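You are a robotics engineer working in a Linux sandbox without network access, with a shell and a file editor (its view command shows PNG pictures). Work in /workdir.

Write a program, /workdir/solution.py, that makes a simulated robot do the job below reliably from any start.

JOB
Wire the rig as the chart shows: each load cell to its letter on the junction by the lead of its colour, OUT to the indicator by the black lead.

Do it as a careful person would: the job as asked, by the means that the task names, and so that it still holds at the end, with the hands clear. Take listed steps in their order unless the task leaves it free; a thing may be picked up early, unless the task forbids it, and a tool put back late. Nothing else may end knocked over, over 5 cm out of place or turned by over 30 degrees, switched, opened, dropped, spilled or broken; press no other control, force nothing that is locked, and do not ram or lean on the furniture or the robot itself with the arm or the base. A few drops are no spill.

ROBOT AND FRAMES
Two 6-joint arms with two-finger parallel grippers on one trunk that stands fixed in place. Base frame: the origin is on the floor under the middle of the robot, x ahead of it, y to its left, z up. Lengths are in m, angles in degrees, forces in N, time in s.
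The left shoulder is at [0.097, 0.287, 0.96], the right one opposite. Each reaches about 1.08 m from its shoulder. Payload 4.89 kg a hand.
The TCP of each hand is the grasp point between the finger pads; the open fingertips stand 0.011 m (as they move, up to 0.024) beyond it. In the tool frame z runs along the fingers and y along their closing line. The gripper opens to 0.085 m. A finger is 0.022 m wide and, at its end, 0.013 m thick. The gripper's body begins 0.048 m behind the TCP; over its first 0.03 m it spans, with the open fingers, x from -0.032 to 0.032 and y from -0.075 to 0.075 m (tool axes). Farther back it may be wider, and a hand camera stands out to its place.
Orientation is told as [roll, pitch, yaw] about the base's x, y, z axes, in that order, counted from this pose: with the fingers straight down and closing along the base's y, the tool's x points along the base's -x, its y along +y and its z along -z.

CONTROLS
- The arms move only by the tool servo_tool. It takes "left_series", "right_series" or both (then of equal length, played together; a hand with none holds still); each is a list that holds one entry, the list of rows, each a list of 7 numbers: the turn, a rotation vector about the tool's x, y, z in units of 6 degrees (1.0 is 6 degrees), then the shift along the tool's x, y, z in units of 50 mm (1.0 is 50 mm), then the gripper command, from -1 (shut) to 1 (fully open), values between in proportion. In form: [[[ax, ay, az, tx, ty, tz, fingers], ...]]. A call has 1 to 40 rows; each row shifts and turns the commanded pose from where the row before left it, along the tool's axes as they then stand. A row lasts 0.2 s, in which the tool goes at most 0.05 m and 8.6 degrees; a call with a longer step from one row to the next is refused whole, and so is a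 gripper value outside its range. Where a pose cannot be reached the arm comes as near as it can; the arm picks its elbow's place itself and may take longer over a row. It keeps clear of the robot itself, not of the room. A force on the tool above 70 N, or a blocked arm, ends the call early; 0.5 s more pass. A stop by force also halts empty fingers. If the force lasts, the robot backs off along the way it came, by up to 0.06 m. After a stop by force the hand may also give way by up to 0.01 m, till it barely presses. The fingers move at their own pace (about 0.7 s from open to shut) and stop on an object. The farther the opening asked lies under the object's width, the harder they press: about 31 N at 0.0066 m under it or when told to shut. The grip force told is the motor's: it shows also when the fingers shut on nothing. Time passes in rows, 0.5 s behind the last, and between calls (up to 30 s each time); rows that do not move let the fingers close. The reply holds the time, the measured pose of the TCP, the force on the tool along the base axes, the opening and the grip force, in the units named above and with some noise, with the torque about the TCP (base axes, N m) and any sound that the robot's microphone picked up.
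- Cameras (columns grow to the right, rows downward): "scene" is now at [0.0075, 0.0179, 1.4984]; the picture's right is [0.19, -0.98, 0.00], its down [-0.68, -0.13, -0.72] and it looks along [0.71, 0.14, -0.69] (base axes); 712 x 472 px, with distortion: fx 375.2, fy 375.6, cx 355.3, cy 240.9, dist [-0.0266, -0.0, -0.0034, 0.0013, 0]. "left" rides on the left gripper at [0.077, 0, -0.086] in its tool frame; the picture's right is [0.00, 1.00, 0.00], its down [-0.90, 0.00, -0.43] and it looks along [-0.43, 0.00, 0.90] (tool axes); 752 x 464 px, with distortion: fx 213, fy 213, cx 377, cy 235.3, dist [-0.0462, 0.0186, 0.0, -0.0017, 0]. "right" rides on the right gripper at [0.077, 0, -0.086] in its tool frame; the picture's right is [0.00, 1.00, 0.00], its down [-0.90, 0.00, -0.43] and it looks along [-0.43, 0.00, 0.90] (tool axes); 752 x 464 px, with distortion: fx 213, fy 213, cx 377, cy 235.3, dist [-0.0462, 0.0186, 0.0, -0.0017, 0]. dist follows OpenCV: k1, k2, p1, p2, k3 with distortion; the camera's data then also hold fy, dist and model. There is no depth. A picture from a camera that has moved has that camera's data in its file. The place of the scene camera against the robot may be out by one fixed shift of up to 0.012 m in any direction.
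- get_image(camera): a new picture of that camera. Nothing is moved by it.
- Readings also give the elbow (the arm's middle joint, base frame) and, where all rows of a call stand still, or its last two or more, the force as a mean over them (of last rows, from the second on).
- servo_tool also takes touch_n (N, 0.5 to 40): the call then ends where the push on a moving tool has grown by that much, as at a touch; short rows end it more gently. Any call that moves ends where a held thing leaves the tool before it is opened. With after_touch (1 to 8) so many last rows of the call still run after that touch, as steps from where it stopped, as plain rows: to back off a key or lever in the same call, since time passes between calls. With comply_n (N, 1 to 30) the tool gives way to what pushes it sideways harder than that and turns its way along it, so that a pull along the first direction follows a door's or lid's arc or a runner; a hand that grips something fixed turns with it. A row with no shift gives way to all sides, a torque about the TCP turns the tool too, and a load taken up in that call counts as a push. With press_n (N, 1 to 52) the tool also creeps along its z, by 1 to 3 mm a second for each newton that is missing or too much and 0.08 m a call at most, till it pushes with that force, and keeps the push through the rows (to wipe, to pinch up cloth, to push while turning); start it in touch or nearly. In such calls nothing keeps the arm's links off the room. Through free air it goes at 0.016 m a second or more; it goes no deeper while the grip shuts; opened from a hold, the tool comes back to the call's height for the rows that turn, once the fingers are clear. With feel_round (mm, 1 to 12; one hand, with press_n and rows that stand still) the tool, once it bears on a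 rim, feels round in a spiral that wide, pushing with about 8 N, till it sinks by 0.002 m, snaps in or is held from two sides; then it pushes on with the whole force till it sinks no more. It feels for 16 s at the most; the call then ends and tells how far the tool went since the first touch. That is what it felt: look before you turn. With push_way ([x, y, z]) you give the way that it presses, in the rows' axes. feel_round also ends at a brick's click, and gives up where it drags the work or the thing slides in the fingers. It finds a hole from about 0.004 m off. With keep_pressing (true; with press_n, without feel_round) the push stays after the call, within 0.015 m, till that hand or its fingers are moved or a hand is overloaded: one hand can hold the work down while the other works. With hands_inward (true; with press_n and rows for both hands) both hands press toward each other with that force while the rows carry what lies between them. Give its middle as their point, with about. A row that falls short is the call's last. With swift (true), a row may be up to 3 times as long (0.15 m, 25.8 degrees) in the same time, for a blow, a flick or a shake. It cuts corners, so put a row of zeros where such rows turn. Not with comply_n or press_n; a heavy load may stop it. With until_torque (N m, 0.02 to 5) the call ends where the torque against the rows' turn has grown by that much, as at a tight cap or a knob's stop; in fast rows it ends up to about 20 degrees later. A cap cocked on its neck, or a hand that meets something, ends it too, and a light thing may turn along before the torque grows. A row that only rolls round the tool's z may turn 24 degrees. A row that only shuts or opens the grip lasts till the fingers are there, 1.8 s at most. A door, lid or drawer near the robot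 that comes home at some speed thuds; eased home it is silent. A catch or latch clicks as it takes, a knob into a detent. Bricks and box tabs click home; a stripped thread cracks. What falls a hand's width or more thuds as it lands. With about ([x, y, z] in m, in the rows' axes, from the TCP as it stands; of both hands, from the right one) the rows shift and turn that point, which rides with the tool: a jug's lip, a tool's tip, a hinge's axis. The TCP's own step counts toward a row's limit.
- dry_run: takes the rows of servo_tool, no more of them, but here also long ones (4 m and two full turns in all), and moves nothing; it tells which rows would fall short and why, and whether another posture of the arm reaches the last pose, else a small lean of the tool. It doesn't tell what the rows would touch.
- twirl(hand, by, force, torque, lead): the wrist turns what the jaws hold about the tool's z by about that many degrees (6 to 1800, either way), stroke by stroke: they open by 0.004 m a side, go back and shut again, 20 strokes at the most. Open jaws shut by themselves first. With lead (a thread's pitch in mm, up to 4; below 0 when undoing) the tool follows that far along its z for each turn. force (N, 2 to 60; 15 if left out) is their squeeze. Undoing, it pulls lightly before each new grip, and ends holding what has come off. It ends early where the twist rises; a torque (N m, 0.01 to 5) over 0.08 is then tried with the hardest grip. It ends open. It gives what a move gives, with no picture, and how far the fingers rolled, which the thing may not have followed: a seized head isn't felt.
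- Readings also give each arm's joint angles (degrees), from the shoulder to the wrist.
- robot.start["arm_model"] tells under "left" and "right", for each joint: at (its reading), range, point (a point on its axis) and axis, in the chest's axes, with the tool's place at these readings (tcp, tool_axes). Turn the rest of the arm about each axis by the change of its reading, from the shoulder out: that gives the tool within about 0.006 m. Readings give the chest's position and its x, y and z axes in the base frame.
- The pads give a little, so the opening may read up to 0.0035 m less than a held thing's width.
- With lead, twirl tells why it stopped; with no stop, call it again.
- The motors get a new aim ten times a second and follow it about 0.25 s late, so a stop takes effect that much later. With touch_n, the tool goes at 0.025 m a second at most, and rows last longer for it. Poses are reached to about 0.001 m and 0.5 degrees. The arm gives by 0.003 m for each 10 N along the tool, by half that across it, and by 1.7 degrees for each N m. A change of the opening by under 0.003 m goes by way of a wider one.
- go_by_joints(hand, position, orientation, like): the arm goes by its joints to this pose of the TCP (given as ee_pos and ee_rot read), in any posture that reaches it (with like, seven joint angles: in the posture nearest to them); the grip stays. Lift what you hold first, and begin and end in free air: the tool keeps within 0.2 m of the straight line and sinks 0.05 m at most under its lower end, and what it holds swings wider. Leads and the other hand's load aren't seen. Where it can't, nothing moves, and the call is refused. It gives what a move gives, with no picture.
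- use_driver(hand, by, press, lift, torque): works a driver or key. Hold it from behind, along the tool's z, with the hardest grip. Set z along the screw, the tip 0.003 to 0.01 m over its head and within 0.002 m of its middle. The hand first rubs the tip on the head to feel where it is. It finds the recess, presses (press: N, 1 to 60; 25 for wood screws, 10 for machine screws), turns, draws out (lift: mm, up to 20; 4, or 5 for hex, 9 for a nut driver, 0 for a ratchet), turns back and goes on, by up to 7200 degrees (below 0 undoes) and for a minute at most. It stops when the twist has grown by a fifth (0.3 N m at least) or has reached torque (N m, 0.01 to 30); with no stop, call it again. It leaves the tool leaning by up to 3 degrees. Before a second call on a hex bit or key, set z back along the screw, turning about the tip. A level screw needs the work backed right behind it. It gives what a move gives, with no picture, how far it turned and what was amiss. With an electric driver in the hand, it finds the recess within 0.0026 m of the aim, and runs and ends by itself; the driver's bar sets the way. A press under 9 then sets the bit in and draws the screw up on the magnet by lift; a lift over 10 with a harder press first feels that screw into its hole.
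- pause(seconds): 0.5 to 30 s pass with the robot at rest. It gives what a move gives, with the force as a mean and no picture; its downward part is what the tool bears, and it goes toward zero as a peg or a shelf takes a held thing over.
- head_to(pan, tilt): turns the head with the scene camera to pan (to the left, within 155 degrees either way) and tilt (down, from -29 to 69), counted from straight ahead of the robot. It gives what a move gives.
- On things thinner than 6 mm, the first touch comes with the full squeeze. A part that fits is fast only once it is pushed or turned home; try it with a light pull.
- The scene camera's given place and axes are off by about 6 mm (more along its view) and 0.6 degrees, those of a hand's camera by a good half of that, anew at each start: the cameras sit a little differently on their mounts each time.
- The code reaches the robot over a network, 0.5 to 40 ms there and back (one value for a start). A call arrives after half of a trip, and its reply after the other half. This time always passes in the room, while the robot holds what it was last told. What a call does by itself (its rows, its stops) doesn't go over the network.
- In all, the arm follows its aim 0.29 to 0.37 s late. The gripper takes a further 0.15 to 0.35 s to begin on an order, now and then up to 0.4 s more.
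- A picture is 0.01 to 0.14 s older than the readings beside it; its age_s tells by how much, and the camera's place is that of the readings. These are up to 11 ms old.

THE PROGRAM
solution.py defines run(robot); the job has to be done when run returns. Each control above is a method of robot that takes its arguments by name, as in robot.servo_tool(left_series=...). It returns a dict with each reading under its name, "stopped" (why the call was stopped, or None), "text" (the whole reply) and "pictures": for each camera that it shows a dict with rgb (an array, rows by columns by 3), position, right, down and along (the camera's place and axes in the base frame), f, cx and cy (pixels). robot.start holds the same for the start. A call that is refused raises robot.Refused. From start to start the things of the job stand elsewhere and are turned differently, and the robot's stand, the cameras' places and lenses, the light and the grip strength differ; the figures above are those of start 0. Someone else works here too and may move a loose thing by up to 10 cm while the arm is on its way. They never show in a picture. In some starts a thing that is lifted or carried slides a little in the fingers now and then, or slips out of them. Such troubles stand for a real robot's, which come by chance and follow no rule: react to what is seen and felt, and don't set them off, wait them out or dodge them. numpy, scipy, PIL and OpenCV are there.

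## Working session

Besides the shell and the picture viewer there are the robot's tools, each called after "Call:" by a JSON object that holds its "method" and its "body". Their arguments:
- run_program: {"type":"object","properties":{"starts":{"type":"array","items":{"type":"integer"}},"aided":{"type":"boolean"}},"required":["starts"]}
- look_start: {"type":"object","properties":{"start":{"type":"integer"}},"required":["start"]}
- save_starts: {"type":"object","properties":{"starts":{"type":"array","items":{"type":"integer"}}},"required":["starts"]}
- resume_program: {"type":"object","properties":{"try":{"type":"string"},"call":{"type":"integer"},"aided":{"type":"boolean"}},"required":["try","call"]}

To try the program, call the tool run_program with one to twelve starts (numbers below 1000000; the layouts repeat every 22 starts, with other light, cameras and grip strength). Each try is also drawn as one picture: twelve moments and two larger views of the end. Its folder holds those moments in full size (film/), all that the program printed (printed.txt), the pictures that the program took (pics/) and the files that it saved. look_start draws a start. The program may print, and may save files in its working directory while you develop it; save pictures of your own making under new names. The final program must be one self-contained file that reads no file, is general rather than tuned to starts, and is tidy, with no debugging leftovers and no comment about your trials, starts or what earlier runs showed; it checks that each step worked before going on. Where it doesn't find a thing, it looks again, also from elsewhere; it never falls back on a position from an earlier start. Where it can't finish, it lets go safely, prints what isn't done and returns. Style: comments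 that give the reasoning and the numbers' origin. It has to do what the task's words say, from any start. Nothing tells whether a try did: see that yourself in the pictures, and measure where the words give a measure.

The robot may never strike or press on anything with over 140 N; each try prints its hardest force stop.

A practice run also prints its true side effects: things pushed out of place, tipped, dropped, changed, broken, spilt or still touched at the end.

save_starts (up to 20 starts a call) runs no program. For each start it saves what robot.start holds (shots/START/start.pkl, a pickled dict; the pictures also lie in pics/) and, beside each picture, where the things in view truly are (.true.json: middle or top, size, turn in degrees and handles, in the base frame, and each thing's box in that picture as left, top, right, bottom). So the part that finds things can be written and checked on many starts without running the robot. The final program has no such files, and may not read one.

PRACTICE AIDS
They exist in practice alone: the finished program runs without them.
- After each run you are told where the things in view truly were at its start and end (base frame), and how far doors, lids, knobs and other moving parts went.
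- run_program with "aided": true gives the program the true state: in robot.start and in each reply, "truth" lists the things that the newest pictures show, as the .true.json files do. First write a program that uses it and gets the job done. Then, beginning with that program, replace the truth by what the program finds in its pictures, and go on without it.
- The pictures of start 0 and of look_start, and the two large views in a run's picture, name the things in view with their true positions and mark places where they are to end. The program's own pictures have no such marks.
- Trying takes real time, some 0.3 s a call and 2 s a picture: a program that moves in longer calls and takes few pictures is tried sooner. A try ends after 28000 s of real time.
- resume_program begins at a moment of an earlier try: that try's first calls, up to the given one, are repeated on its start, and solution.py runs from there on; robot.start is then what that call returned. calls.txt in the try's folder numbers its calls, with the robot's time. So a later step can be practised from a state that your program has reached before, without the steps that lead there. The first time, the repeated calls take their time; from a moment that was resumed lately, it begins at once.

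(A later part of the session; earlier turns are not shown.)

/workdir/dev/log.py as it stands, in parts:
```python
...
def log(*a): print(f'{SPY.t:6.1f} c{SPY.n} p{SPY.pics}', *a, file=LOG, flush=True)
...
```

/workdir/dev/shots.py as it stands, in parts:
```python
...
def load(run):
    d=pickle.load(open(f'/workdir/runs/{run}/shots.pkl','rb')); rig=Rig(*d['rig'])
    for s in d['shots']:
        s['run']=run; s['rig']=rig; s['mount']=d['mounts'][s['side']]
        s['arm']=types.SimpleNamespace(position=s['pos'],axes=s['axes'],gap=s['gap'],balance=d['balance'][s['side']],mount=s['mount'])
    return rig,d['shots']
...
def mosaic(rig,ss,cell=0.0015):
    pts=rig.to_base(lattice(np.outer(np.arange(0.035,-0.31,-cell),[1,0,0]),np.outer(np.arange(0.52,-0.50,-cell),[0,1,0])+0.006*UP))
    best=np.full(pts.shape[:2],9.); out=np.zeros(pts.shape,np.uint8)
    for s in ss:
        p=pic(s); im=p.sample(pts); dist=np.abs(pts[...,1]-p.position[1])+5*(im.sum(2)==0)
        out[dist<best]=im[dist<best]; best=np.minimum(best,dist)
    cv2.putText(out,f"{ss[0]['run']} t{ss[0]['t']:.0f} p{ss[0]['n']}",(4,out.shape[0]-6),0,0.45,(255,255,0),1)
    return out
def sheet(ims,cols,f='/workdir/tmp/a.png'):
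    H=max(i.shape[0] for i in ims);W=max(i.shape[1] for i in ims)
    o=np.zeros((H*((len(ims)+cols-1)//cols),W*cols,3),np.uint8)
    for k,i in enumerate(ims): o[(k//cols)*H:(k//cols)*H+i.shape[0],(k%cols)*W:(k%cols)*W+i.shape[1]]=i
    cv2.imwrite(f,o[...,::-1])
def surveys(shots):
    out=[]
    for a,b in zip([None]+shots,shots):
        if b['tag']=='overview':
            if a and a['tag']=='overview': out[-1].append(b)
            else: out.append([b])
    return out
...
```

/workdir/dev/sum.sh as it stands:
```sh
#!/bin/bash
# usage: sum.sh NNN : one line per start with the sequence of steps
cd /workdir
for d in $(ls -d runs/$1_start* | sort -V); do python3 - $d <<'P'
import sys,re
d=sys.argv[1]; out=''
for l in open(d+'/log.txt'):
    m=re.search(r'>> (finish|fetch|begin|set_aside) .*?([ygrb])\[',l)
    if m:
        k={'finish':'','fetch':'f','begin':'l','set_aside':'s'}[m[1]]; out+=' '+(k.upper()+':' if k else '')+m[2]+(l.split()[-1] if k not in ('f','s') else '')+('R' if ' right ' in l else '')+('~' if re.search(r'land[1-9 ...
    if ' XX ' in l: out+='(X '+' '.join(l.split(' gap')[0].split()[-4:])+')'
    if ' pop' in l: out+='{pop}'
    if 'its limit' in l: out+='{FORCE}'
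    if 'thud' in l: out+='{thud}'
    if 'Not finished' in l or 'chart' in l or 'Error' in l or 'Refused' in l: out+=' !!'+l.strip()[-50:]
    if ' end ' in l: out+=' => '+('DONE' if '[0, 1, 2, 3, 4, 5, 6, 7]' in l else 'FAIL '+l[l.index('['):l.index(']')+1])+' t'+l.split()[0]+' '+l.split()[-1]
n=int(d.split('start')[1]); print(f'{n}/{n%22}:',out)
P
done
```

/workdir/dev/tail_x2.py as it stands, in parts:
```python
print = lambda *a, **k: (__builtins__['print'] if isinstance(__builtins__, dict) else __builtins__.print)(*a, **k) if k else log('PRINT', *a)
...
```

```bash
cd /workdir && cat src/2_rig.py; cat dev/shots.py; cat tmp/t15.py; ls runs | tail -40
```

```text
# --------------------------------------------------------------------- the rig
@dataclass
class Rig:
    origin: np.ndarray
    yaw: float

    def __post_init__(self):
        self.axes = turn("z", self.yaw)

    def to_base(self, points):
        return self.origin + np.asarray(points, float) @ self.axes.T

    def to_rig(self, points):
        return (np.asarray(points, float) - self.origin) @ self.axes

    def socket(self, index):
        return self.to_base([0, SOCKET_Y[index], SOCKET_Z])

    def pose(self, point, heading=0.0, lean=0.0, roll=0.0):
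        return self.to_base(point), tool_axes(self.yaw + heading, lean, roll)


def spot_rig(picture):
    """The rig, to about 2 cm, in the head camera's picture, or None.

    Seen from above at the height of their tops, the cells are three patches of
    different colours with bare gaps, the junction is light and the indicator dark.
    """
    cell = 0.004
    xs, ys = np.arange(0.5, 1.25, cell), np.arange(-0.7, 1.0, cell)
    level = BENCH_Z + 0.07
    top = picture.sample(lattice(np.outer(xs, [1, 0, 0]), np.outer(ys, [0, 1, 0]) + level * UP))
    colour = cv2.blur(np.clip(tints(top), 0, 1), (7, 9))
    vivid, grey = colour.max(2), top.astype(np.float32).mean(2)
    light = np.minimum(grey / np.percentile(grey[grey > 0], 70), 1)
    best, rig = 3.3, None      # the rig in full view scores about 4.5, the bare room about 2.5
    for yaw in range(-30, 31, 2):
        axes = turn("z", yaw)[:2, :2]

        def at(layer, x, y):
            down, right = axes @ [x, y] / cell
            return cv2.warpAffine(layer, np.array([[1, 0, right], [0, 1, down]]), layer.shape[1::-1],
                                  flags=cv2.INTER_LINEAR | cv2.WARP_INVERSE_MAP)
        tags = np.array([at(colour, 0.002, y) for y in SOCKET_Y[:3]])
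        score = tags.max(3).sum(0) + tags.max(0).sum(2)
        score -= sum(at(vivid, 0.002, y) for y in np.arange(-0.5, 3) * SOCKET_Y[1])
        for y in SOCKET_Y[3:7]:
            score += 0.3 * (at(light, 0.008, y) - at(light, -0.016, y)) + 0.2 * at(light, 0.03, y)
        score -= 0.2 * sum(at(light, 0, SOCKET_Y[INDICATOR] - y) for y in (0.025, 0.065, 0.095))
        i, j = np.unravel_index(score.argmax(), score.shape)
        if score[i, j] > best:
            best, rig = score[i, j], Rig(np.array([xs[i], ys[j], BENCH_Z]), float(yaw))
    return rig


def read_chart(picture, rig):
    """The colours of the chart's lines to the junction's A, B and C, which run one above the other; or None."""
    cell = 0.002
    chart = lattice(np.outer(np.arange(0.34, -0.04, -cell), UP), np.outer(np.arange(-0.3, 0.25, cell), [0, 1, 0]))
    # Seen as if it stood 0.17 m behind the sockets, a line is some 8 mm thick and 80 mm long.
    colour = cv2.blur(tints(picture.sample(rig.to_base(chart + [0.17, 0, 0]))), (25, 1))
    lines = colour[7:-7] - np.maximum(colour[:-14], colour[14:])
    rows, columns = np.unravel_index(lines.reshape(-1, 3).argmax(0), lines.shape[:2])
    if lines.max((0, 1)).min() < 0.2 or np.ptp(columns) * cell > 0.08 or np.diff(np.sort(rows)).min() * cell < 0.04:
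        return None
    return tuple(int(c) for c in np.argsort(rows))


def read_tags(picture, rig, balance):
    """The colours of the three cells' tags, from the left."""
    patch = lattice(np.outer(np.arange(-0.012, 0.013, 0.002), [0, 1, 0]), np.outer(np.arange(-0.006, 0.007, 0.002), UP))
    tags = [np.clip(tints(picture.sample(rig.to_base(patch + [0, y, TAG_Z])) * balance), 0, 1).mean((0, 1))
            for y in SOCKET_Y[:3]]
    return max(itertools.permutations(range(3)), key=lambda order: sum(tag[c] for tag, c in zip(tags, order)))


def front_view(picture, rig, y, half_width, half_height, cell):
    """The rig's front around socket height as if seen square on, with the point of each pixel."""
    across, down = (np.arange(-round(h / cell), round(h / cell) + 1) * cell for h in (half_width, half_height))
    points = rig.to_base(lattice(np.outer(SOCKET_Z - down, UP), np.outer(y - across, [0, 1, 0])))
    return picture.sample(points, picture.rgb.astype(np.float32).mean(2)), points


def hole_match(grey, cell, dark_front=False):
    """Likeness (up to 1) to a socket: a dark 6.4 mm dot or, on a dark front, its bright rim."""
    n = int(0.0075 / cell)
    radius = np.hypot(*np.mgrid[-n:n + 1, -n:n + 1]) * cell
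    if dark_front:
        pattern = np.exp(-((radius - 0.0038) / 0.0009) ** 2) - 0.3 * (radius < 0.0028)
    else:
        pattern = ramp(radius, 0.0027, 0.0037)
    return np.pad(cv2.matchTemplate(grey, pattern.astype(np.float32), cv2.TM_CCOEFF_NORMED), n)


def match_row(picture, rig):
    """Shifts and turns a rough rig till its row of sockets lies on a hand picture's dots; or None."""
    cell, half_width, half_height = 0.001, 0.32, 0.06
    middle = SOCKET_Y[:INDICATOR].mean()
    match = hole_match(front_view(picture, rig, middle, half_width, half_height, cell)[0], cell)
    camera = rig.to_rig(picture.position)
    shifts = np.array(list(itertools.product(np.arange(-0.04, 0.04, 0.002), np.arange(-0.03, 0.03, 0.0015),
                                             np.arange(-0.024, 0.024, 0.0015)))) + [0, middle, 0]
    best, found = 0.7, None    # mean likeness of the best five of the seven dots
    for yaw in np.arange(-6, 6.1, 0.75):
        along = turn("z", yaw)[:, 1]
        sights = lattice(shifts, np.outer(SOCKET_Y[:INDICATOR] - middle, along) + SOCKET_Z * UP) - camera
        on_front = camera - sights * camera[0] / sights[..., :1]
        rows = np.rint((SOCKET_Z + half_height - on_front[..., 2]) / cell).astype(int)
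        columns = np.rint((middle + half_width - on_front[..., 1]) / cell).astype(int)
        scores = np.sort(match[rows.clip(0, len(match) - 1), columns.clip(0, match.shape[1] - 1)])[:, 2:].mean(1)
        if scores.max() > best:
            best, found = scores.max(), Rig(rig.to_base(shifts[scores.argmax()] - middle * along), rig.yaw + yaw)
    return found


def find_hole(picture, rig, index, within):
    """The pixel of an empty socket within so far of where the rig has it, or None."""
    sight = rig.socket(index) - picture.position
    if unit(sight) @ rig.axes[:, 0] < 0.55 or np.linalg.norm(sight) > 0.36:
        return None            # too slanted or too small (under 4 pixels) to be exact
    cell = 0.0004
    grey, points = front_view(picture, rig, SOCKET_Y[index], within + 0.0075, within + 0.0075, cell)
    match = hole_match(grey, cell, index == INDICATOR)
    i, j = np.unravel_index(match.argmax(), match.shape)
    if match[i, j] < (0.75 if index == INDICATOR else 0.88):
        return None

    def summit(a, b, c):
        return np.clip((a - c) / (2 * (a - 2 * b + c)), -0.5, 0.5)
    point = (points[i, j] + summit(*match[i - 1:i + 2, j]) * (points[1, 0] - points[0, 0])
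             + summit(*match[i, j - 1:j + 2]) * (points[0, 1] - points[0, 0]))
    return picture.project(point)


def colour_balance(picture, rig):
    """Gains that make the junction's bare front, below its sockets, grey."""
    front = lattice(np.outer(np.arange(0.024, 0.034, 0.002), UP), np.outer(np.linspace(*SOCKET_Y[[3, OUT]]), [0, 1, 0]))
    grey = np.median(picture.sample(rig.to_base(front)), (0, 1)) + 1.0
    return np.clip(grey.mean() / grey, 0.8, 1.25)


def calibrate(views, rig):
    """Fits the rig's place and both cameras' mounts to the sockets seen in (arm, picture) views.

    A mount's error turns with the hand while the sockets stay, so views from
    hands turned different ways tell the two apart.
    """
    arms = list(dict.fromkeys(arm for arm, _ in views))
    for within in (0.012, 0.004):
        seen = []
        for arm, picture in views:
            picture = Picture(picture.data, arm.mount)
            holes = {k: find_hole(picture, rig, k, within) for k in range(len(SOCKET_Y))}
            holes = {k: pixel for k, pixel in holes.items() if pixel is not None}
            if holes:
                seen.append((arms.index(arm), picture.data, list(holes), np.array(list(holes.values()))))
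        if not seen:
            return rig, 0, np.inf

        def misses(x):
            trial, mounts = Rig(x[:3], np.degrees(x[3])), x[4:].reshape(-1, 6)
            sockets = np.array([trial.socket(k) for k in range(len(SOCKET_Y))])
            pixels = [Picture(data, mounts[a]).project(sockets[ks]) - uv for a, data, ks, uv in seen]
            # A dot is good to 0.15 pixels; a mount is off by about 4 mm and 0.4 degrees.
            return np.concatenate([np.ravel(np.vstack(pixels)) / 0.15, np.ravel(mounts / np.repeat([0.004, 0.007], 3))])
        start = np.concatenate([rig.origin, [np.radians(rig.yaw)]] + [arm.mount for arm in arms])
        fit = least_squares(misses, start, loss="soft_l1", f_scale=2, x_scale=0.001)
        rig = Rig(fit.x[:3], np.degrees(fit.x[3]))
        for arm, mount in zip(arms, fit.x[4:].reshape(-1, 6)):
            arm.mount = mount
    good_views = min(sum(a == i and len(ks) > 2 for a, _, ks, _ in seen) for i in range(len(arms)))
    return rig, good_views, np.median(np.abs(fit.fun[:-6 * len(arms)])) * 0.15


import sys,pickle,types; sys.path.insert(0,'/workdir')
import glob
exec(''.join(open(f).read() for f in sorted(glob.glob('/workdir/src/*.py'))))
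np.set_printoptions(precision=4, suppress=True, linewidth=200)
def load(run):
    d=pickle.load(open(f'/workdir/runs/{run}/shots.pkl','rb')); rig=Rig(*d['rig'])
    for s in d['shots']:
        s['run']=run; s['rig']=rig; s['mount']=d['mounts'][s['side']]
        s['arm']=types.SimpleNamespace(position=s['pos'],axes=s['axes'],gap=s['gap'],balance=d['balance'][s['side']],mount=s['mount'])
    return rig,d['shots']
def pic(s): return Picture(dict(s['data'],rgb=cv2.imdecode(s['jpg'],1)),s['mount'])
def mosaic(rig,ss,cell=0.0015):
    pts=rig.to_base(lattice(np.outer(np.arange(0.035,-0.31,-cell),[1,0,0]),np.outer(np.arange(0.52,-0.50,-cell),[0,1,0])+0.006*UP))
    best=np.full(pts.shape[:2],9.); out=np.zeros(pts.shape,np.uint8)
    for s in ss:
        p=pic(s); im=p.sample(pts); dist=np.abs(pts[...,1]-p.position[1])+5*(im.sum(2)==0)
        out[dist<best]=im[dist<best]; best=np.minimum(best,dist)
    cv2.putText(out,f"{ss[0]['run']} t{ss[0]['t']:.0f} p{ss[0]['n']}",(4,out.shape[0]-6),0,0.45,(255,255,0),1)
    return out
def sheet(ims,cols,f='/workdir/tmp/a.png'):
    H=max(i.shape[0] for i in ims);W=max(i.shape[1] for i in ims)
    o=np.zeros((H*((len(ims)+cols-1)//cols),W*cols,3),np.uint8)
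    for k,i in enumerate(ims): o[(k//cols)*H:(k//cols)*H+i.shape[0],(k%cols)*W:(k%cols)*W+i.shape[1]]=i
    cv2.imwrite(f,o[...,::-1])
def surveys(shots):
    out=[]
    for a,b in zip([None]+shots,shots):
        if b['tag']=='overview':
            if a and a['tag']=='overview': out[-1].append(b)
            else: out.append([b])
    return out
if __name__=='__main__':
    ims=[]
    for a in sys.argv[1:]:
        run,_,sel=a.partition(':'); rig,shots=load(run); S=surveys(shots)
        ims+=[mosaic(rig,S[i]) for i in (map(int,sel.split(',')) if sel else range(len(S))) if i<len(S)]
    sheet(ims,3)
import sys; sys.path.insert(0,'dev')
from shots import *
ims=[]
for a in sys.argv[1:]:
    run,ns=a.split(':'); rig,shots=load(run)
    for n in ns.split(','):
        s=next(s for s in shots if s['n']==int(n)); im=pic(s).rgb[:,76:676].copy()
        cv2.putText(im,f"{run} p{n} {s['tag']}",(4,14),0,0.45,(255,255,0),1); ims.append(im)
sheet(ims,3)
012_start54
012_start55
012_start58
012_start63
013_start66
013_start68
013_start71
013_start72
013_start74
013_start76
013_start77
013_start78
013_start79
013_start80
013_start81
013_start82
014_start67
014_start69
014_start70
014_start73
014_start75
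014_start83
014_start84
014_start85
014_start86
014_start87
014_start94
014_start98
015_start103
015_start104
015_start105
015_start106
015_start107
015_start108
015_start116
015_start120
015_start89
015_start91
015_start92
015_start96
```

```bash
cd /workdir && cp -r src src_015 && dev/sum.sh 015 && python3 dev/shots.py 015_start104:0,1,2,3 015_start91:0,1,2,3,4 015_start105:0,1,2
```

```text
89/1:  S:r S:b L:y0 y0 L:g1 g1 L:r2 r2 L:b6 b7 => DONE t532.8 844s
91/3:  S:r S:b{thud} S:r L:y0 y0 L:g1 g4 L:r2 r2 L:b6 b7(X did not go in) b7(X did not go in) L:b6{pop} b7 => DONE t739.0 1197s
92/4:  S:r S:b L:y0 y3 L:g1 g1 L:r2 r2 L:b6 L:b6{pop} b7(X in the fingers' way) b7 => DONE t605.4 924s
96/8:  S:r S:b L:y0 y3 L:g1 g4 L:r2 r2 L:b6 b7 => DONE t530.2 827s
103/15:  S:r S:g S:b L:y0 y3 L:g1 g4 L:r2 r2 L:b6 b7 => DONE t601.9 921s
104/16:  S:r S:b{thud} L:y0 y0 L:g1 g1 L:b6 b7 !!73 PRINT Not finished: no loose plug can be taken. => FAIL [0, 1, 3, 4, 6, 7] t564.7 852s
105/17:  S:g S:r S:b S:r L:y0 y3 L:g1 g4 L:r2 r2(X did not go in) r2 L:b6 b7 => DONE t687.5 1127s
106/18:  S:r S:b L:y0 y0 L:g1 g1 L:r2 r2 L:b6 L:b6{pop} b7 => DONE t604.9 902s
107/19:  S:r S:b L:y0 y0 L:g1~ g4 L:r2 r2 L:b6 b7 => DONE t551.6 895s
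108/20:  S:r S:g S:b L:y0 y0 L:g1 g4 L:r2 r2 L:b6 b7 => DONE t594.5 965s
116/6:  S:r S:b L:y0 y3 L:g1~ g4 L:r2 r2 L:b6 b7 => DONE t553.8 917s
120/10:  S:r S:b L:y0 y3 L:g1~ g1 L:r2 r2 L:b6 b7 => DONE t546.4 868s
```

View /workdir/tmp/a.png

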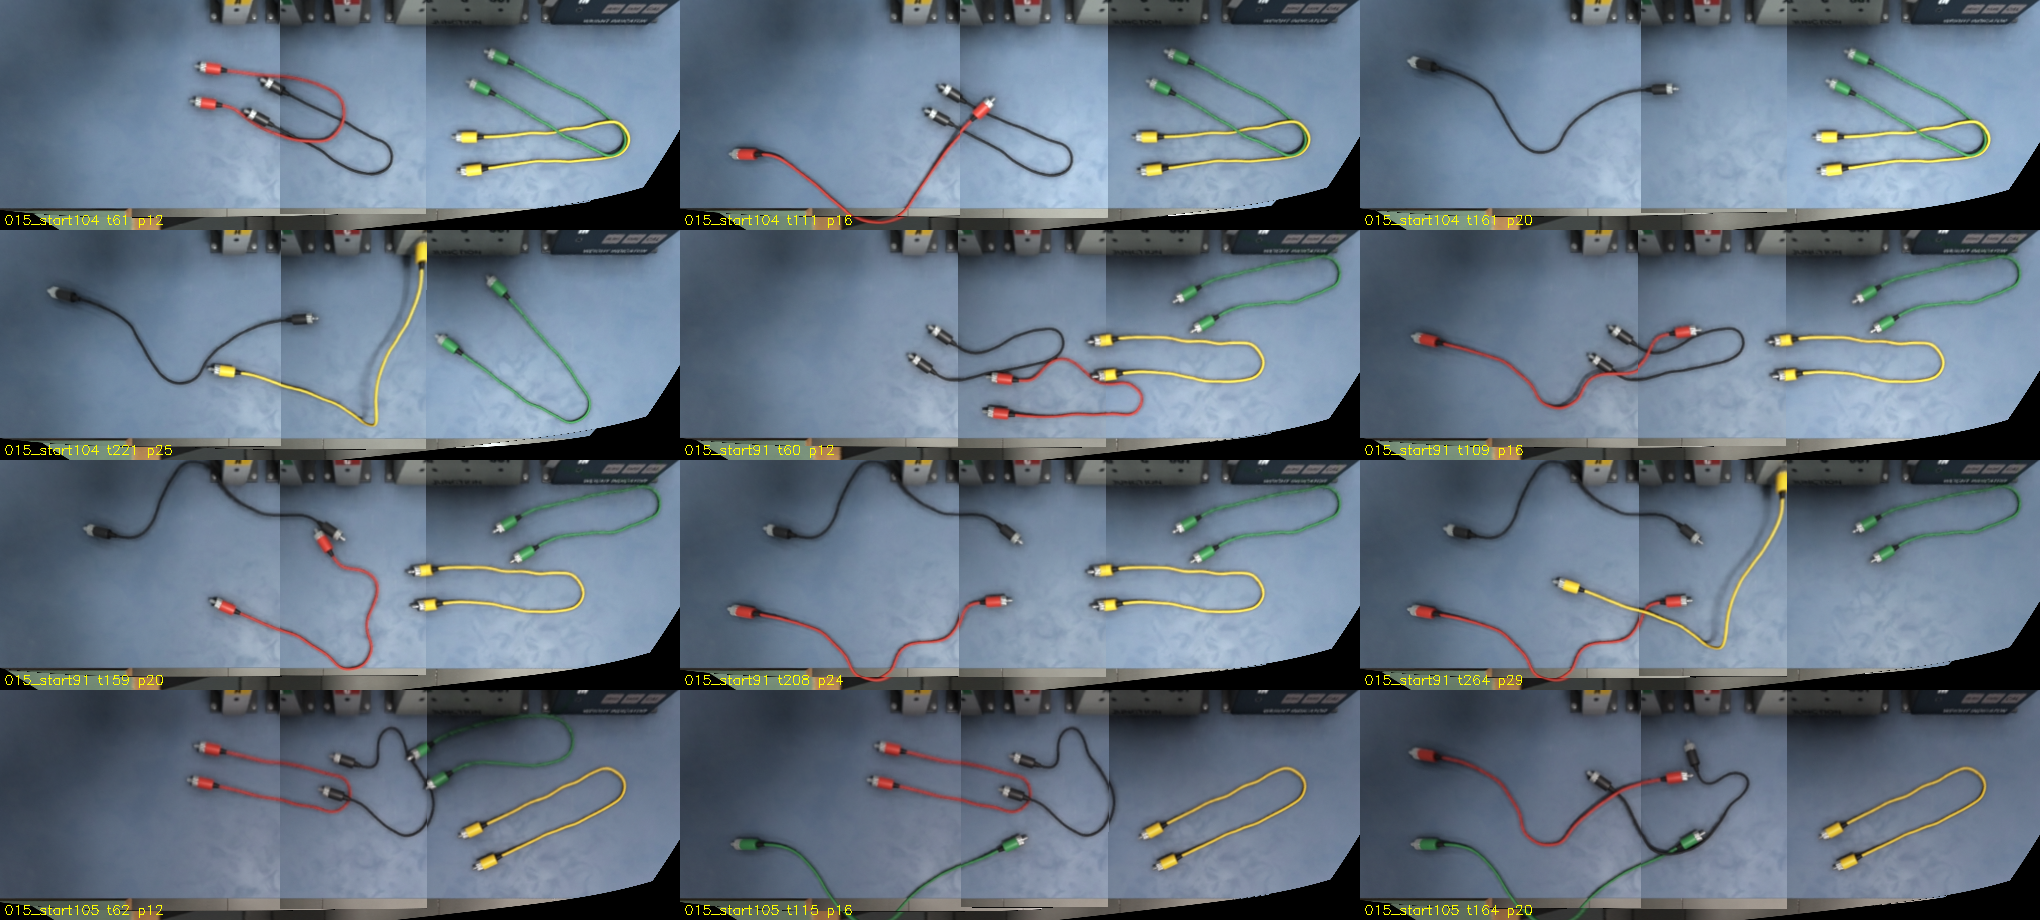

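```bash
cd /workdir && python3 - <<'P'
import glob,re
seen={}
for d in sorted(glob.glob('runs/01[345]_start*')):
    n=int(d.split('start')[1])%22
    for l in open(d+'/log.txt'):
        if 'survey ->' in l:
            seen[n]=(d[5:],re.findall(r'([ygrb])\[(-?\d+),(-?\d+),\d+ h(-?\d+)',l)); break
for n in sorted(seen):
    print(n,seen[n][0],' '.join(f'{c}({-int(x)},{y},h{h})' for c,x,y,h in seen[n][1]))
P
python3 - <<'P'
import sys; sys.path.insert(0,'/workdir/dev')
from shots import *
seen={}
for d in sorted(glob.glob('/workdir/runs/01[345]_start*')): seen[int(d.split('start')[1])%22]=d.split('/')[-1]
ims=[]
for n in sorted(seen):
    rig,shots=load(seen[n]); im=mosaic(rig,surveys(shots)[0],0.0018)[:,130:].copy(); cv2.putText(im,f'L{n}',(4,20),0,0.7,(255,255,255),2); ims.append(im); print(n,rig.origin.round(3),end='; ')
sheet(ims,4)
P
```

```text
0 013_start66 y(223,-269,h130) y(185,-250,h117) g(74,-237,h61) g(123,-208,h54) r(194,67,h55) r(238,96,h57) b(88,52,h99) b(139,42,h101)
1 015_start89 y(155,-309,h87) y(207,-309,h89) g(168,-161,h73) g(119,-174,h74) r(158,49,h113) r(204,35,h115) b(51,105,h83) b(103,110,h86)
2 013_start68 y(185,-187,h72) y(234,-172,h73) g(42,-294,h125) g(84,-324,h123) r(180,194,h97) r(231,189,h97) b(87,85,h70) b(136,102,h70)
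3 015_start91 y(131,-114,h98) y(182,-121,h97) g(62,-239,h120) g(106,-265,h121) r(238,42,h82) r(187,36,h83) b(166,157,h57) b(123,128,h56)
4 015_start92 y(234,-167,h107) y(185,-149,h108) g(46,-192,h92) g(98,-195,h92) r(185,76,h104) r(234,63,h103) b(87,144,h74) b(137,158,h75)
5 013_start71 y(242,-167,h104) y(192,-154,h103) g(79,-211,h97) g(131,-218,h96) r(190,78,h58) r(234,105,h58) b(87,132,h71) b(136,149,h73)
6 015_start116 y(191,-251,h121) y(234,-279,h122) g(57,-270,h105) g(102,-284,h103) r(220,146,h87) r(169,143,h88) b(41,-14,h54) b(82,17,h56)
7 014_start73 y(183,-265,h86) y(235,-263,h86) g(32,-274,h73) g(82,-259,h71) r(212,19,h97) r(161,21,h99) b(92,102,h85) b(144,103,h89)
8 015_start96 y(242,-260,h93) y(189,-255,h93) g(53,-242,h116) g(99,-265,h117) r(113,231,h123) r(155,201,h124) b(55,54,h57) b(100,84,h63)
9 014_start75 y(161,-236,h95) y(213,-240,h93) g(17,-196,h100) g(61,-208,h94) r(145,202,h112) r(193,182,h114) b(67,0,h86) b(117,4,h84)
10 015_start120 y(217,-229,h106) y(170,-214,h103) g(23,-272,h57) g(67,-243,h58) r(230,101,h100) r(179,111,h101) b(68,113,h84) b(17,107,h84)
11 013_start77 y(168,-184,h55) y(211,-155,h55) g(32,-138,h105) g(82,-152,h103) r(173,152,h92) r(225,150,h92) b(61,85,h81) b(9,79,h85)
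12 013_start78 y(166,-232,h115) y(214,-256,h114) g(56,-322,h51) g(95,-294,h60) r(134,207,h110) r(183,188,h110) b(115,59,h81) b(64,50,h76)
13 013_start79 y(169,-165,h92) y(221,-169,h92) g(67,-209,h120) g(111,-235,h121) r(60,250,h121) r(104,223,h121) b(58,134,h114) b(10,158,h118)
14 013_start80 y(156,-259,h52) y(199,-228,h53) g(55,-239,h81) g(107,-233,h82) r(227,61,h98) r(176,70,h98) b(62,150,h121)
15 015_start103 y(156,-267,h116) y(202,-291,h116) g(154,-126,h91) g(103,-125,h93) r(185,87,h104) r(235,73,h106) b(68,90,h99) b(119,81,h99)
16 015_start104 y(170,-181,h89) y(219,-188,h95) g(51,-228,h66) g(96,-201,h63) r(120,212,h82) r(68,204,h82) b(141,133,h66) b(95,108,h63)
17 015_start105 y(222,-210,h113) y(175,-188,h114) g(100,-138,h121) g(56,-110,h121) r(53,205,h76) r(104,215,h78) b(25,-231,h0) b(72,4,h74)
18 015_start106 y(167,-303,h86) y(219,-301,h87) g(94,-183,h107) g(143,-200,h107) r(132,223,h110) r(178,200,h110) b(39,152,h84) b(89,157,h89)
19 015_start107 y(166,-183,h110) y(213,-203,h113) g(15,-297,h67) g(63,-278,h65) r(240,192,h75) r(190,177,h76) b(122,84,h56) b(80,54,h58)
20 015_start108 y(47,-262,h87) y(98,-261,h91) g(28,-134,h70) g(77,-116,h69) r(131,225,h110) r(83,243,h110) b(44,148,h84) b(96,152,h87)
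21 014_start87 y(173,-236,h99) y(224,-243,h96) g(31,-231,h72) g(80,-215,h71) r(242,158,h96) r(191,162,h97) b(53,18,h96) b(105,11,h96)
0 [0.895 0.28  0.74 ]; 1 [0.894 0.281 0.74 ]; 2 [0.895 0.28  0.74 ]; 3 [0.895 0.331 0.74 ]; 4 [0.895 0.28  0.74 ]; 5 [0.895 0.23  0.74 ]; 6 [0.895 0.23  0.74 ]; 7 [0.895 0.23  0.74 ]; 8 [0.894 0.28  0.74 ]; 9 [0.895 0.33  0.74 ]; 10 [0.894 0.28  0.74 ]; 11 [0.895 0.38  0.74 ]; 12 [0.894 0.231 0.74 ]; 13 [0.895 0.28  0.74 ]; 14 [0.895 0.33  0.74 ]; 15 [0.895 0.28  0.74 ]; 16 [0.894 0.28  0.74 ]; 17 [0.894 0.33  0.74 ]; 18 [0.894 0.28  0.74 ]; 19 [0.895 0.28  0.74 ]; 20 [0.895 0.28  0.74 ]; 21 [0.895 0.33  0.74 ]; 
```

View /workdir/tmp/a.png

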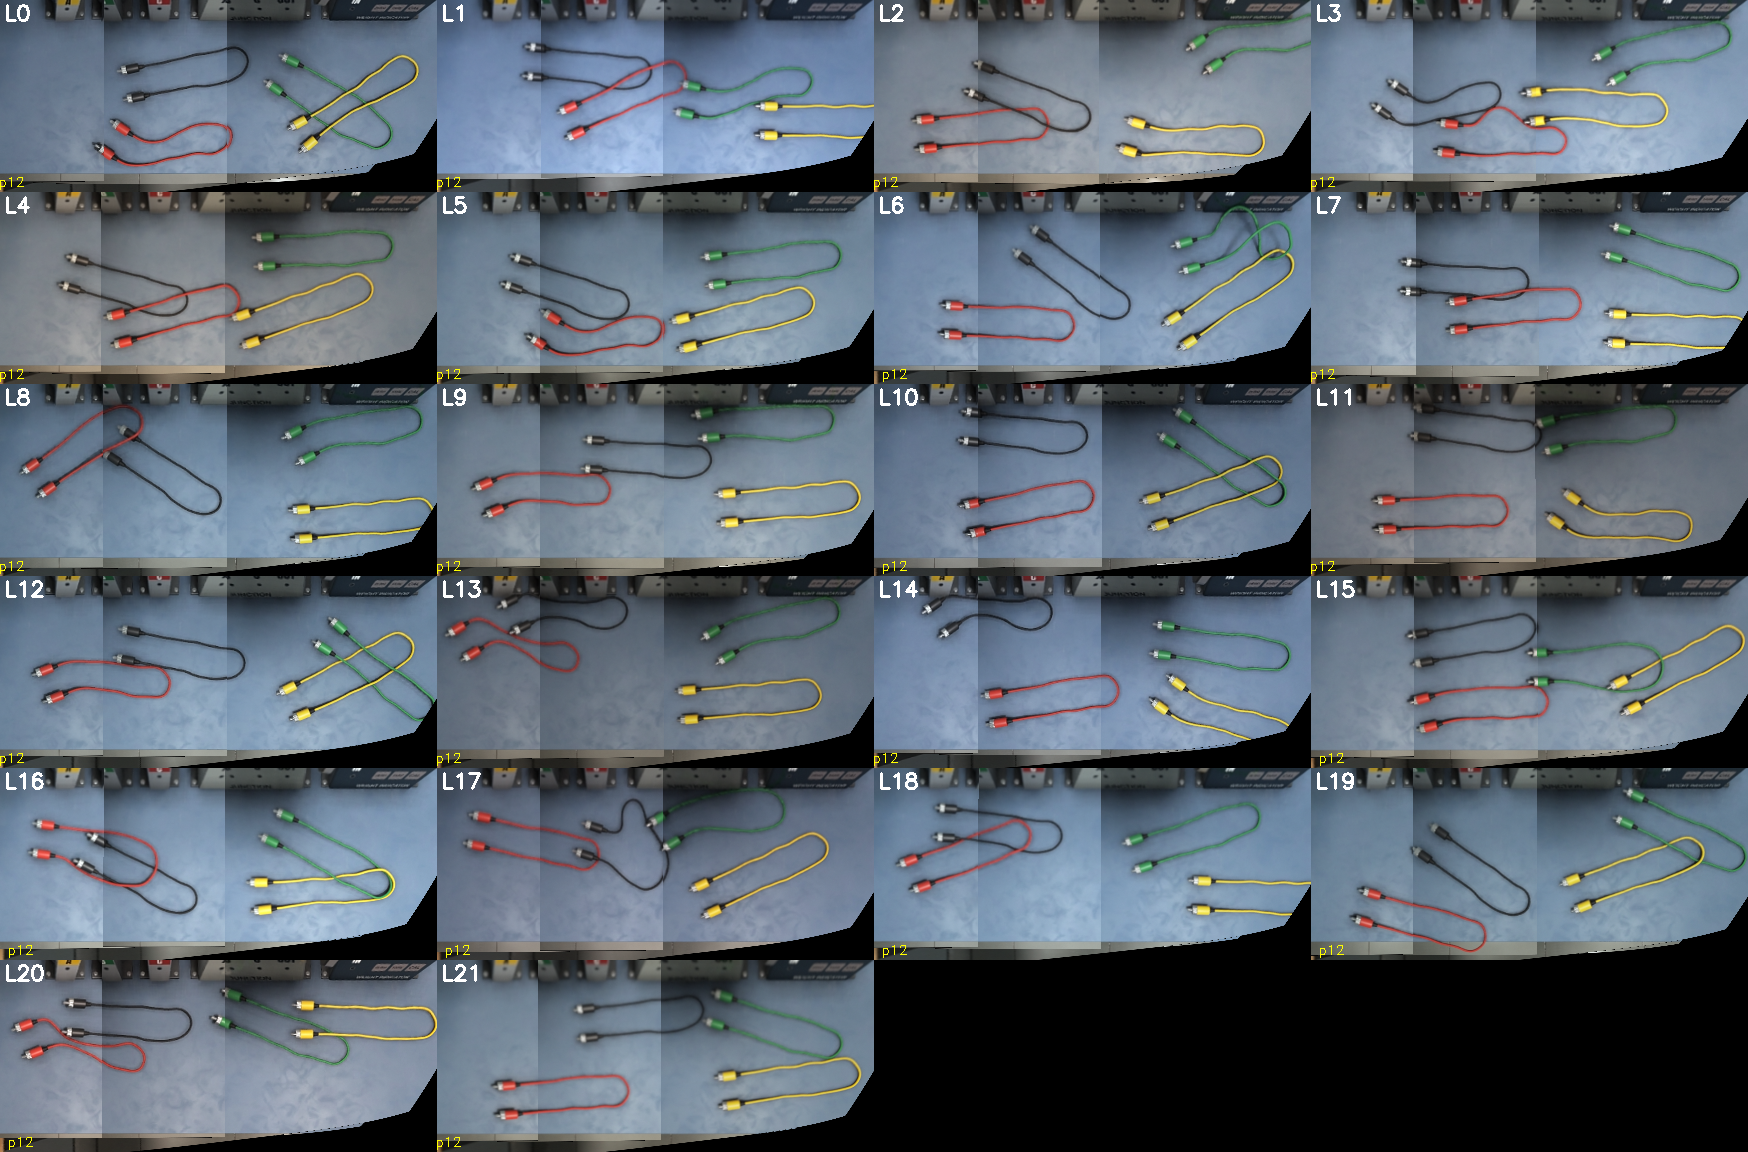

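```bash
cd /workdir && for d in runs/015_start*; do echo $d $(grep -E "survey ->" $d/log.txt | head -1 | grep -oE " [rb]\[[-0-9]+,[-0-9]+" | tr -d '\n') '|' $(grep ">> set_aside" $d/log.txt | grep -oE "[rbg]\[[-0-9]+,[-0-9]+"); done; python3 - <<'P'
import sys; sys.path.insert(0,'/workdir/dev')
from shots import *
ims=[]
for n,i in ((89,2),(92,2),(96,2),(103,3),(106,2),(107,2),(108,3),(116,2),(120,2)):
    rig,shots=load(f'015_start{n}'); ims.append(mosaic(rig,surveys(shots)[i],0.0018)[:,:400].copy())
sheet(ims,3)
P
```

```text
runs/015_start103 r[-185,87 r[-235,73 b[-68,90 b[-119,81 | r[-235,73 g[-155,-127 b[-119,81
runs/015_start104 r[-120,212 r[-68,204 b[-141,133 b[-95,108 | r[-120,212 b[-140,133
runs/015_start105 r[-53,205 r[-104,215 b[-25,-231 b[-72,4 | g[-100,-138 r[-104,215 b[-102,159 r[-172,70
runs/015_start106 r[-132,223 r[-178,200 b[-39,152 b[-89,157 | r[-178,200 b[-150,211
runs/015_start107 r[-240,192 r[-190,177 b[-122,84 b[-80,54 | r[-240,192 b[-122,84
runs/015_start108 r[-131,225 r[-83,243 b[-44,148 b[-96,152 | r[-131,225 g[-76,-116 b[-95,152
runs/015_start116 r[-220,146 r[-169,143 b[-41,-14 b[-82,17 | r[-220,146 b[-83,18
runs/015_start120 r[-230,101 r[-179,111 b[-68,113 b[-17,107 | r[-230,101 b[-69,112
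runs/015_start89 r[-158,49 r[-204,35 b[-51,105 b[-103,110 | r[-204,35 b[-103,110
runs/015_start91 r[-238,42 r[-187,36 b[-166,157 b[-123,128 | r[-238,42 b[-123,128 r[-185,183
runs/015_start92 r[-185,76 r[-234,63 b[-87,144 b[-137,158 | r[-234,63 b[-137,158
runs/015_start96 r[-113,231 r[-155,201 b[-55,54 b[-100,84 | r[-155,201 b[-102,82
```

View /workdir/tmp/a.png

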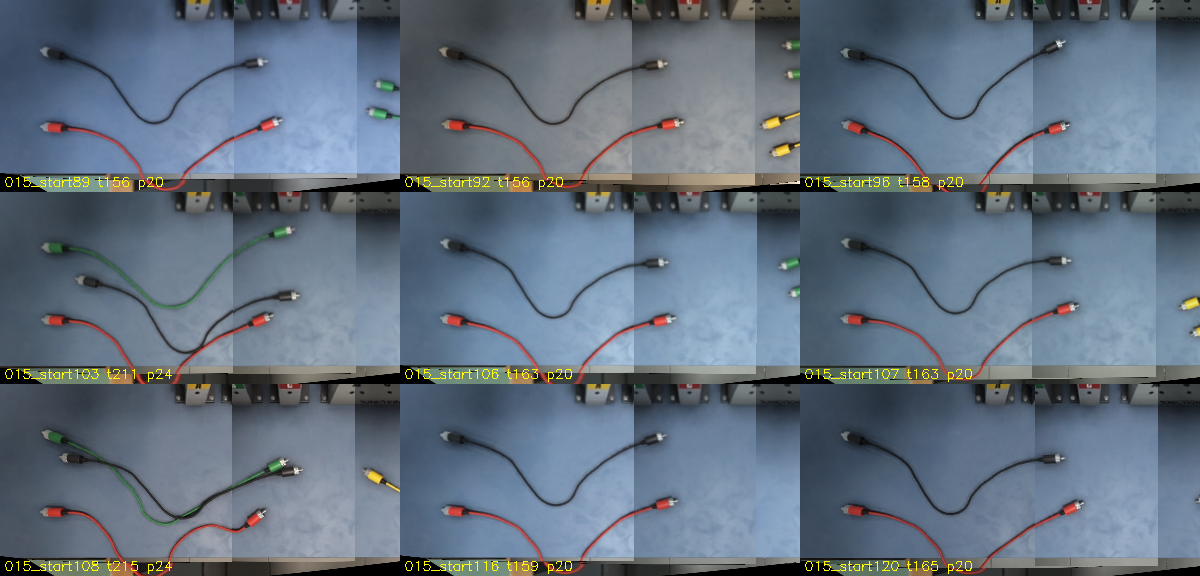

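```bash
cd /workdir && grep -n -A14 ">> finish G(b" runs/015_start91/log.txt | cut -c1-210 | head -48; echo; grep -B1 -A9 ">> finish G(r" runs/015_start105/log.txt | cut -c1-210 | head -24; grep -h "seat " runs/015_*/log.txt | head -20
```

```text
64: 553.9 c297 p61 >> finish G(b[-161,-445,8 h312 r-0 s0.50] left grip(-3.8,21.7 l20) c0.34 land0) 7
65- 559.9 c300 p62 close_look -> b[-160,-444,8 h314 r-0 s0.66] 
66- 567.3 c305 p62 pick -> grip(-3.8,21.7 l20) gap 15.3 at [-176. -426.   64.]
67- 575.5 c310 p63    ! servo_tool None row 10 (left hand): the force on the tool changed by as much as was asked; the  [-2.1, -0.5, -0.6]
68- 580.6 c313 p63    ! servo_tool None row 12 (left hand): the force on the tool changed by as much as was asked; the  [4.3, -2.5, -1.1]
69- 585.8 c316 p63    ! servo_tool None row 10 (left hand): the force on the tool changed by as much as was asked; the  [-1.9, 0.6, -1.0]
70- 592.8 c321 p63 lay_down ->  slid 2.8
71- 592.8 c321 p63 XX finish the plug did not go in gap 15.3 at [-132. -339.   27.]
72- 592.8 c321 p63 PRINT The black lead: the plug did not go in; looking again.
73- 604.5 c332 p66 survey ->     b[-123,-343,8 h348 r-0 s0.51] F0123456
74: 604.5 c332 p66 >> finish G(b[-123,-343,8 h348 r-0 s0.51] left grip(-3.8,21.7 l20) c0.34 land0) 7
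75- 610.4 c335 p67 close_look -> b[-122,-343,8 h351 r0 s0.66] 
76- 617.8 c340 p67 pick -> grip(-3.8,21.7 l20) gap 14.8 at [-147. -339.   62.]
77- 625.2 c345 p68    ! servo_tool None row 9 (left hand): the force on the tool changed by as much as was asked; the c [-2.8, -0.1, 0.5]
78- 630.4 c348 p68    ! servo_tool None row 12 (left hand): the force on the tool changed by as much as was asked; the  [-0.5, 0.0, -1.3]
79- 635.5 c351 p68    ! servo_tool None row 9 (left hand): the force on the tool changed by as much as was asked; the c [-2.3, 0.3, -0.6]
80- 642.8 c356 p68 lay_down ->  slid 5.3
81- 642.8 c356 p68 XX finish the plug did not go in gap 14.8 at [-131. -340.   27.]
82- 642.8 c356 p68 PRINT The black lead: the plug did not go in; looking again.
83- 654.2 c367 p71 survey ->     b[-120,-348,8 h346 r-0 s0.49] F0123456
84- 654.2 c367 p71 >> begin G(b[-15,-231,40 h0 r0 s1.00] left grip(-3.9,14.7 l10) c0.25 land0) 6
85- 658.3 c368 p71 close_look -> b[-15,-231,40 h0 r0 s1.00] 
86- 664.5 c372 p71    ! servo_tool pop  [0.2, 0.3, 0.5]
87- 665.8 c373 p71 pick -> grip(-3.9,14.7 l10) gap 16.3 at [ -51. -232.   94.]
88- 665.8 c373 p71 >> hoist_path left grip(-3.9,14.7 l10) 3 [-0.18  -0.42   0.008] [-0.11  -0.231  0.   ] 0
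--
93: 702.0 c391 p75 >> finish G(b[-235,-392,8 h300 r0 s0.47] left grip(-3.8,21.7 l20) c0.34 land0) 7
94- 708.3 c394 p76 close_look -> b[-235,-391,8 h299 r0 s0.70] 
95- 715.5 c399 p76 pick -> grip(-3.8,21.7 l20) gap 15.2 at [-248. -370.   64.]
96- 724.7 c404 p77    ! servo_tool snap row 11 (left hand): the force on the tool changed by as much as was asked; the  [-1.4, -0.1, -0.7]
97- 724.7 c404 p77 plug_in ->  slid -0.7 gap 15.2 at [ -26. -335.   59.]
98- 736.1 c415 p80 survey ->      F01234567
99- 736.1 c415 p80 PRINT All eight plugs are seen to be home.
100- 739.0 c416 p80 end [0, 1, 2, 3, 4, 5, 6, 7] real 1197s

 507.1 c271 p55 survey ->    r[-88,-453,8 h296 r-0 s0.66] b[-129,417,8 h48 r0 s0.64] F01345
 507.1 c271 p55 >> finish G(r[-88,-453,8 h296 r-0 s0.66] left grip(-3.9,19.4 l10) c0.03 land0) 2
 513.1 c274 p56 close_look -> r[-88,-453,8 h296 r0 s0.83] 
 519.7 c279 p56 pick -> grip(-3.9,19.4 l10) gap 16.0 at [ -94. -439.   64.]
 530.0 c284 p57    ! servo_tool None row 9 (left hand): the force on the tool changed by as much as was asked; the c [-2.4, 0.1, -0.1]
 534.1 c287 p57    ! servo_tool None row 9 (left hand): the force on the tool changed by as much as was asked; the c [-2.0, -0.6, -1.2]
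 538.4 c290 p57    ! servo_tool None row 9 (left hand): the force on the tool changed by as much as was asked; the c [-1.4, -0.1, -1.0]
 545.4 c295 p57    ! servo_tool None row 6 (left hand): the force on the tool changed by as much as was asked; the c [-0.4, 0.3, -0.3]
 545.4 c295 p57 lay_down ->  slid -9.0
 545.4 c295 p57 XX finish the plug did not go in gap 15.6 at [-126.   40.   31.]
 545.4 c295 p57 PRINT The red lead: the plug did not go in; looking again.
--
 557.2 c306 p60 survey ->    r[-120,42,8 h48 r-0 s0.70] b[-129,418,8 h49 r0 s0.63] F01345
 557.2 c306 p60 >> finish G(r[-120,42,8 h48 r-0 s0.70] left grip(-3.9,19.4 l10) c0.08 land0) 2
 563.2 c309 p61 close_look -> r[-120,42,8 h48 r-0 s0.84] 
 570.3 c314 p61 pick -> grip(-3.9,19.4 l10) gap 14.6 at [-130.   32.   63.]
 579.0 c319 p62    ! servo_tool snap row 12 (left hand): the force on the tool changed by as much as was asked; the  [-1.3, -0.1, 1.6]
 579.0 c319 p62 plug_in ->  slid -3.5 gap 14.6 at [-21.  -0.  61.]
 590.7 c330 p65    seat 5 1.5
 590.7 c330 p65 survey ->     b[-129,417,8 h49 r0 s0.64] F012345
 590.7 c330 p65 >> begin G(b[-129,417,8 h49 r0 s0.64] left grip(-3.9,19.4 l10) c0.03 land0) 6
 596.2 c333 p66 close_look -> b[-129,417,8 h47 r0 s0.71] 
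 604.1 c338 p66 pick -> grip(-3.9,19.4 l10) gap 16.1 at [-138.  407.   64.]
 373.5 c194 p41    seat 1 1.2
 468.7 c246 p51    seat 1 1.2
 505.1 c270 p56    seat 1 1.5
 564.8 c297 p61    seat 1 1.2
 564.8 c297 p61    seat 6 1.2
 599.0 c321 p66    seat 1 1.2
 599.0 c321 p66    seat 6 1.2
 599.0 c321 p66    seat 7 1.5
 389.5 c216 p49    seat 3 -1.8
 507.1 c271 p55    seat 5 1.5
 557.2 c306 p60    seat 5 1.5
 590.7 c330 p65    seat 5 1.5
 650.8 c358 p70    seat 5 1.7
 684.7 c382 p75    seat 5 1.2
 460.1 c249 p52    seat 4 1.7
 518.7 c277 p57    seat 6 1.2
 567.9 c301 p61    seat 0 -1.3
 567.9 c301 p61    seat 6 1.2
 601.2 c325 p66    seat 4 1.2
 601.2 c325 p66    seat 6 1.2
```

```bash
cd /workdir && python3 tmp/t15.py 015_start91:62,63,68 015_start105:56,57,62 && cp tmp/a.png tmp/b.png && python3 dev/shots.py 015_start91:10,11,12,13 015_start105:9,10
```

```text
(no output)
```

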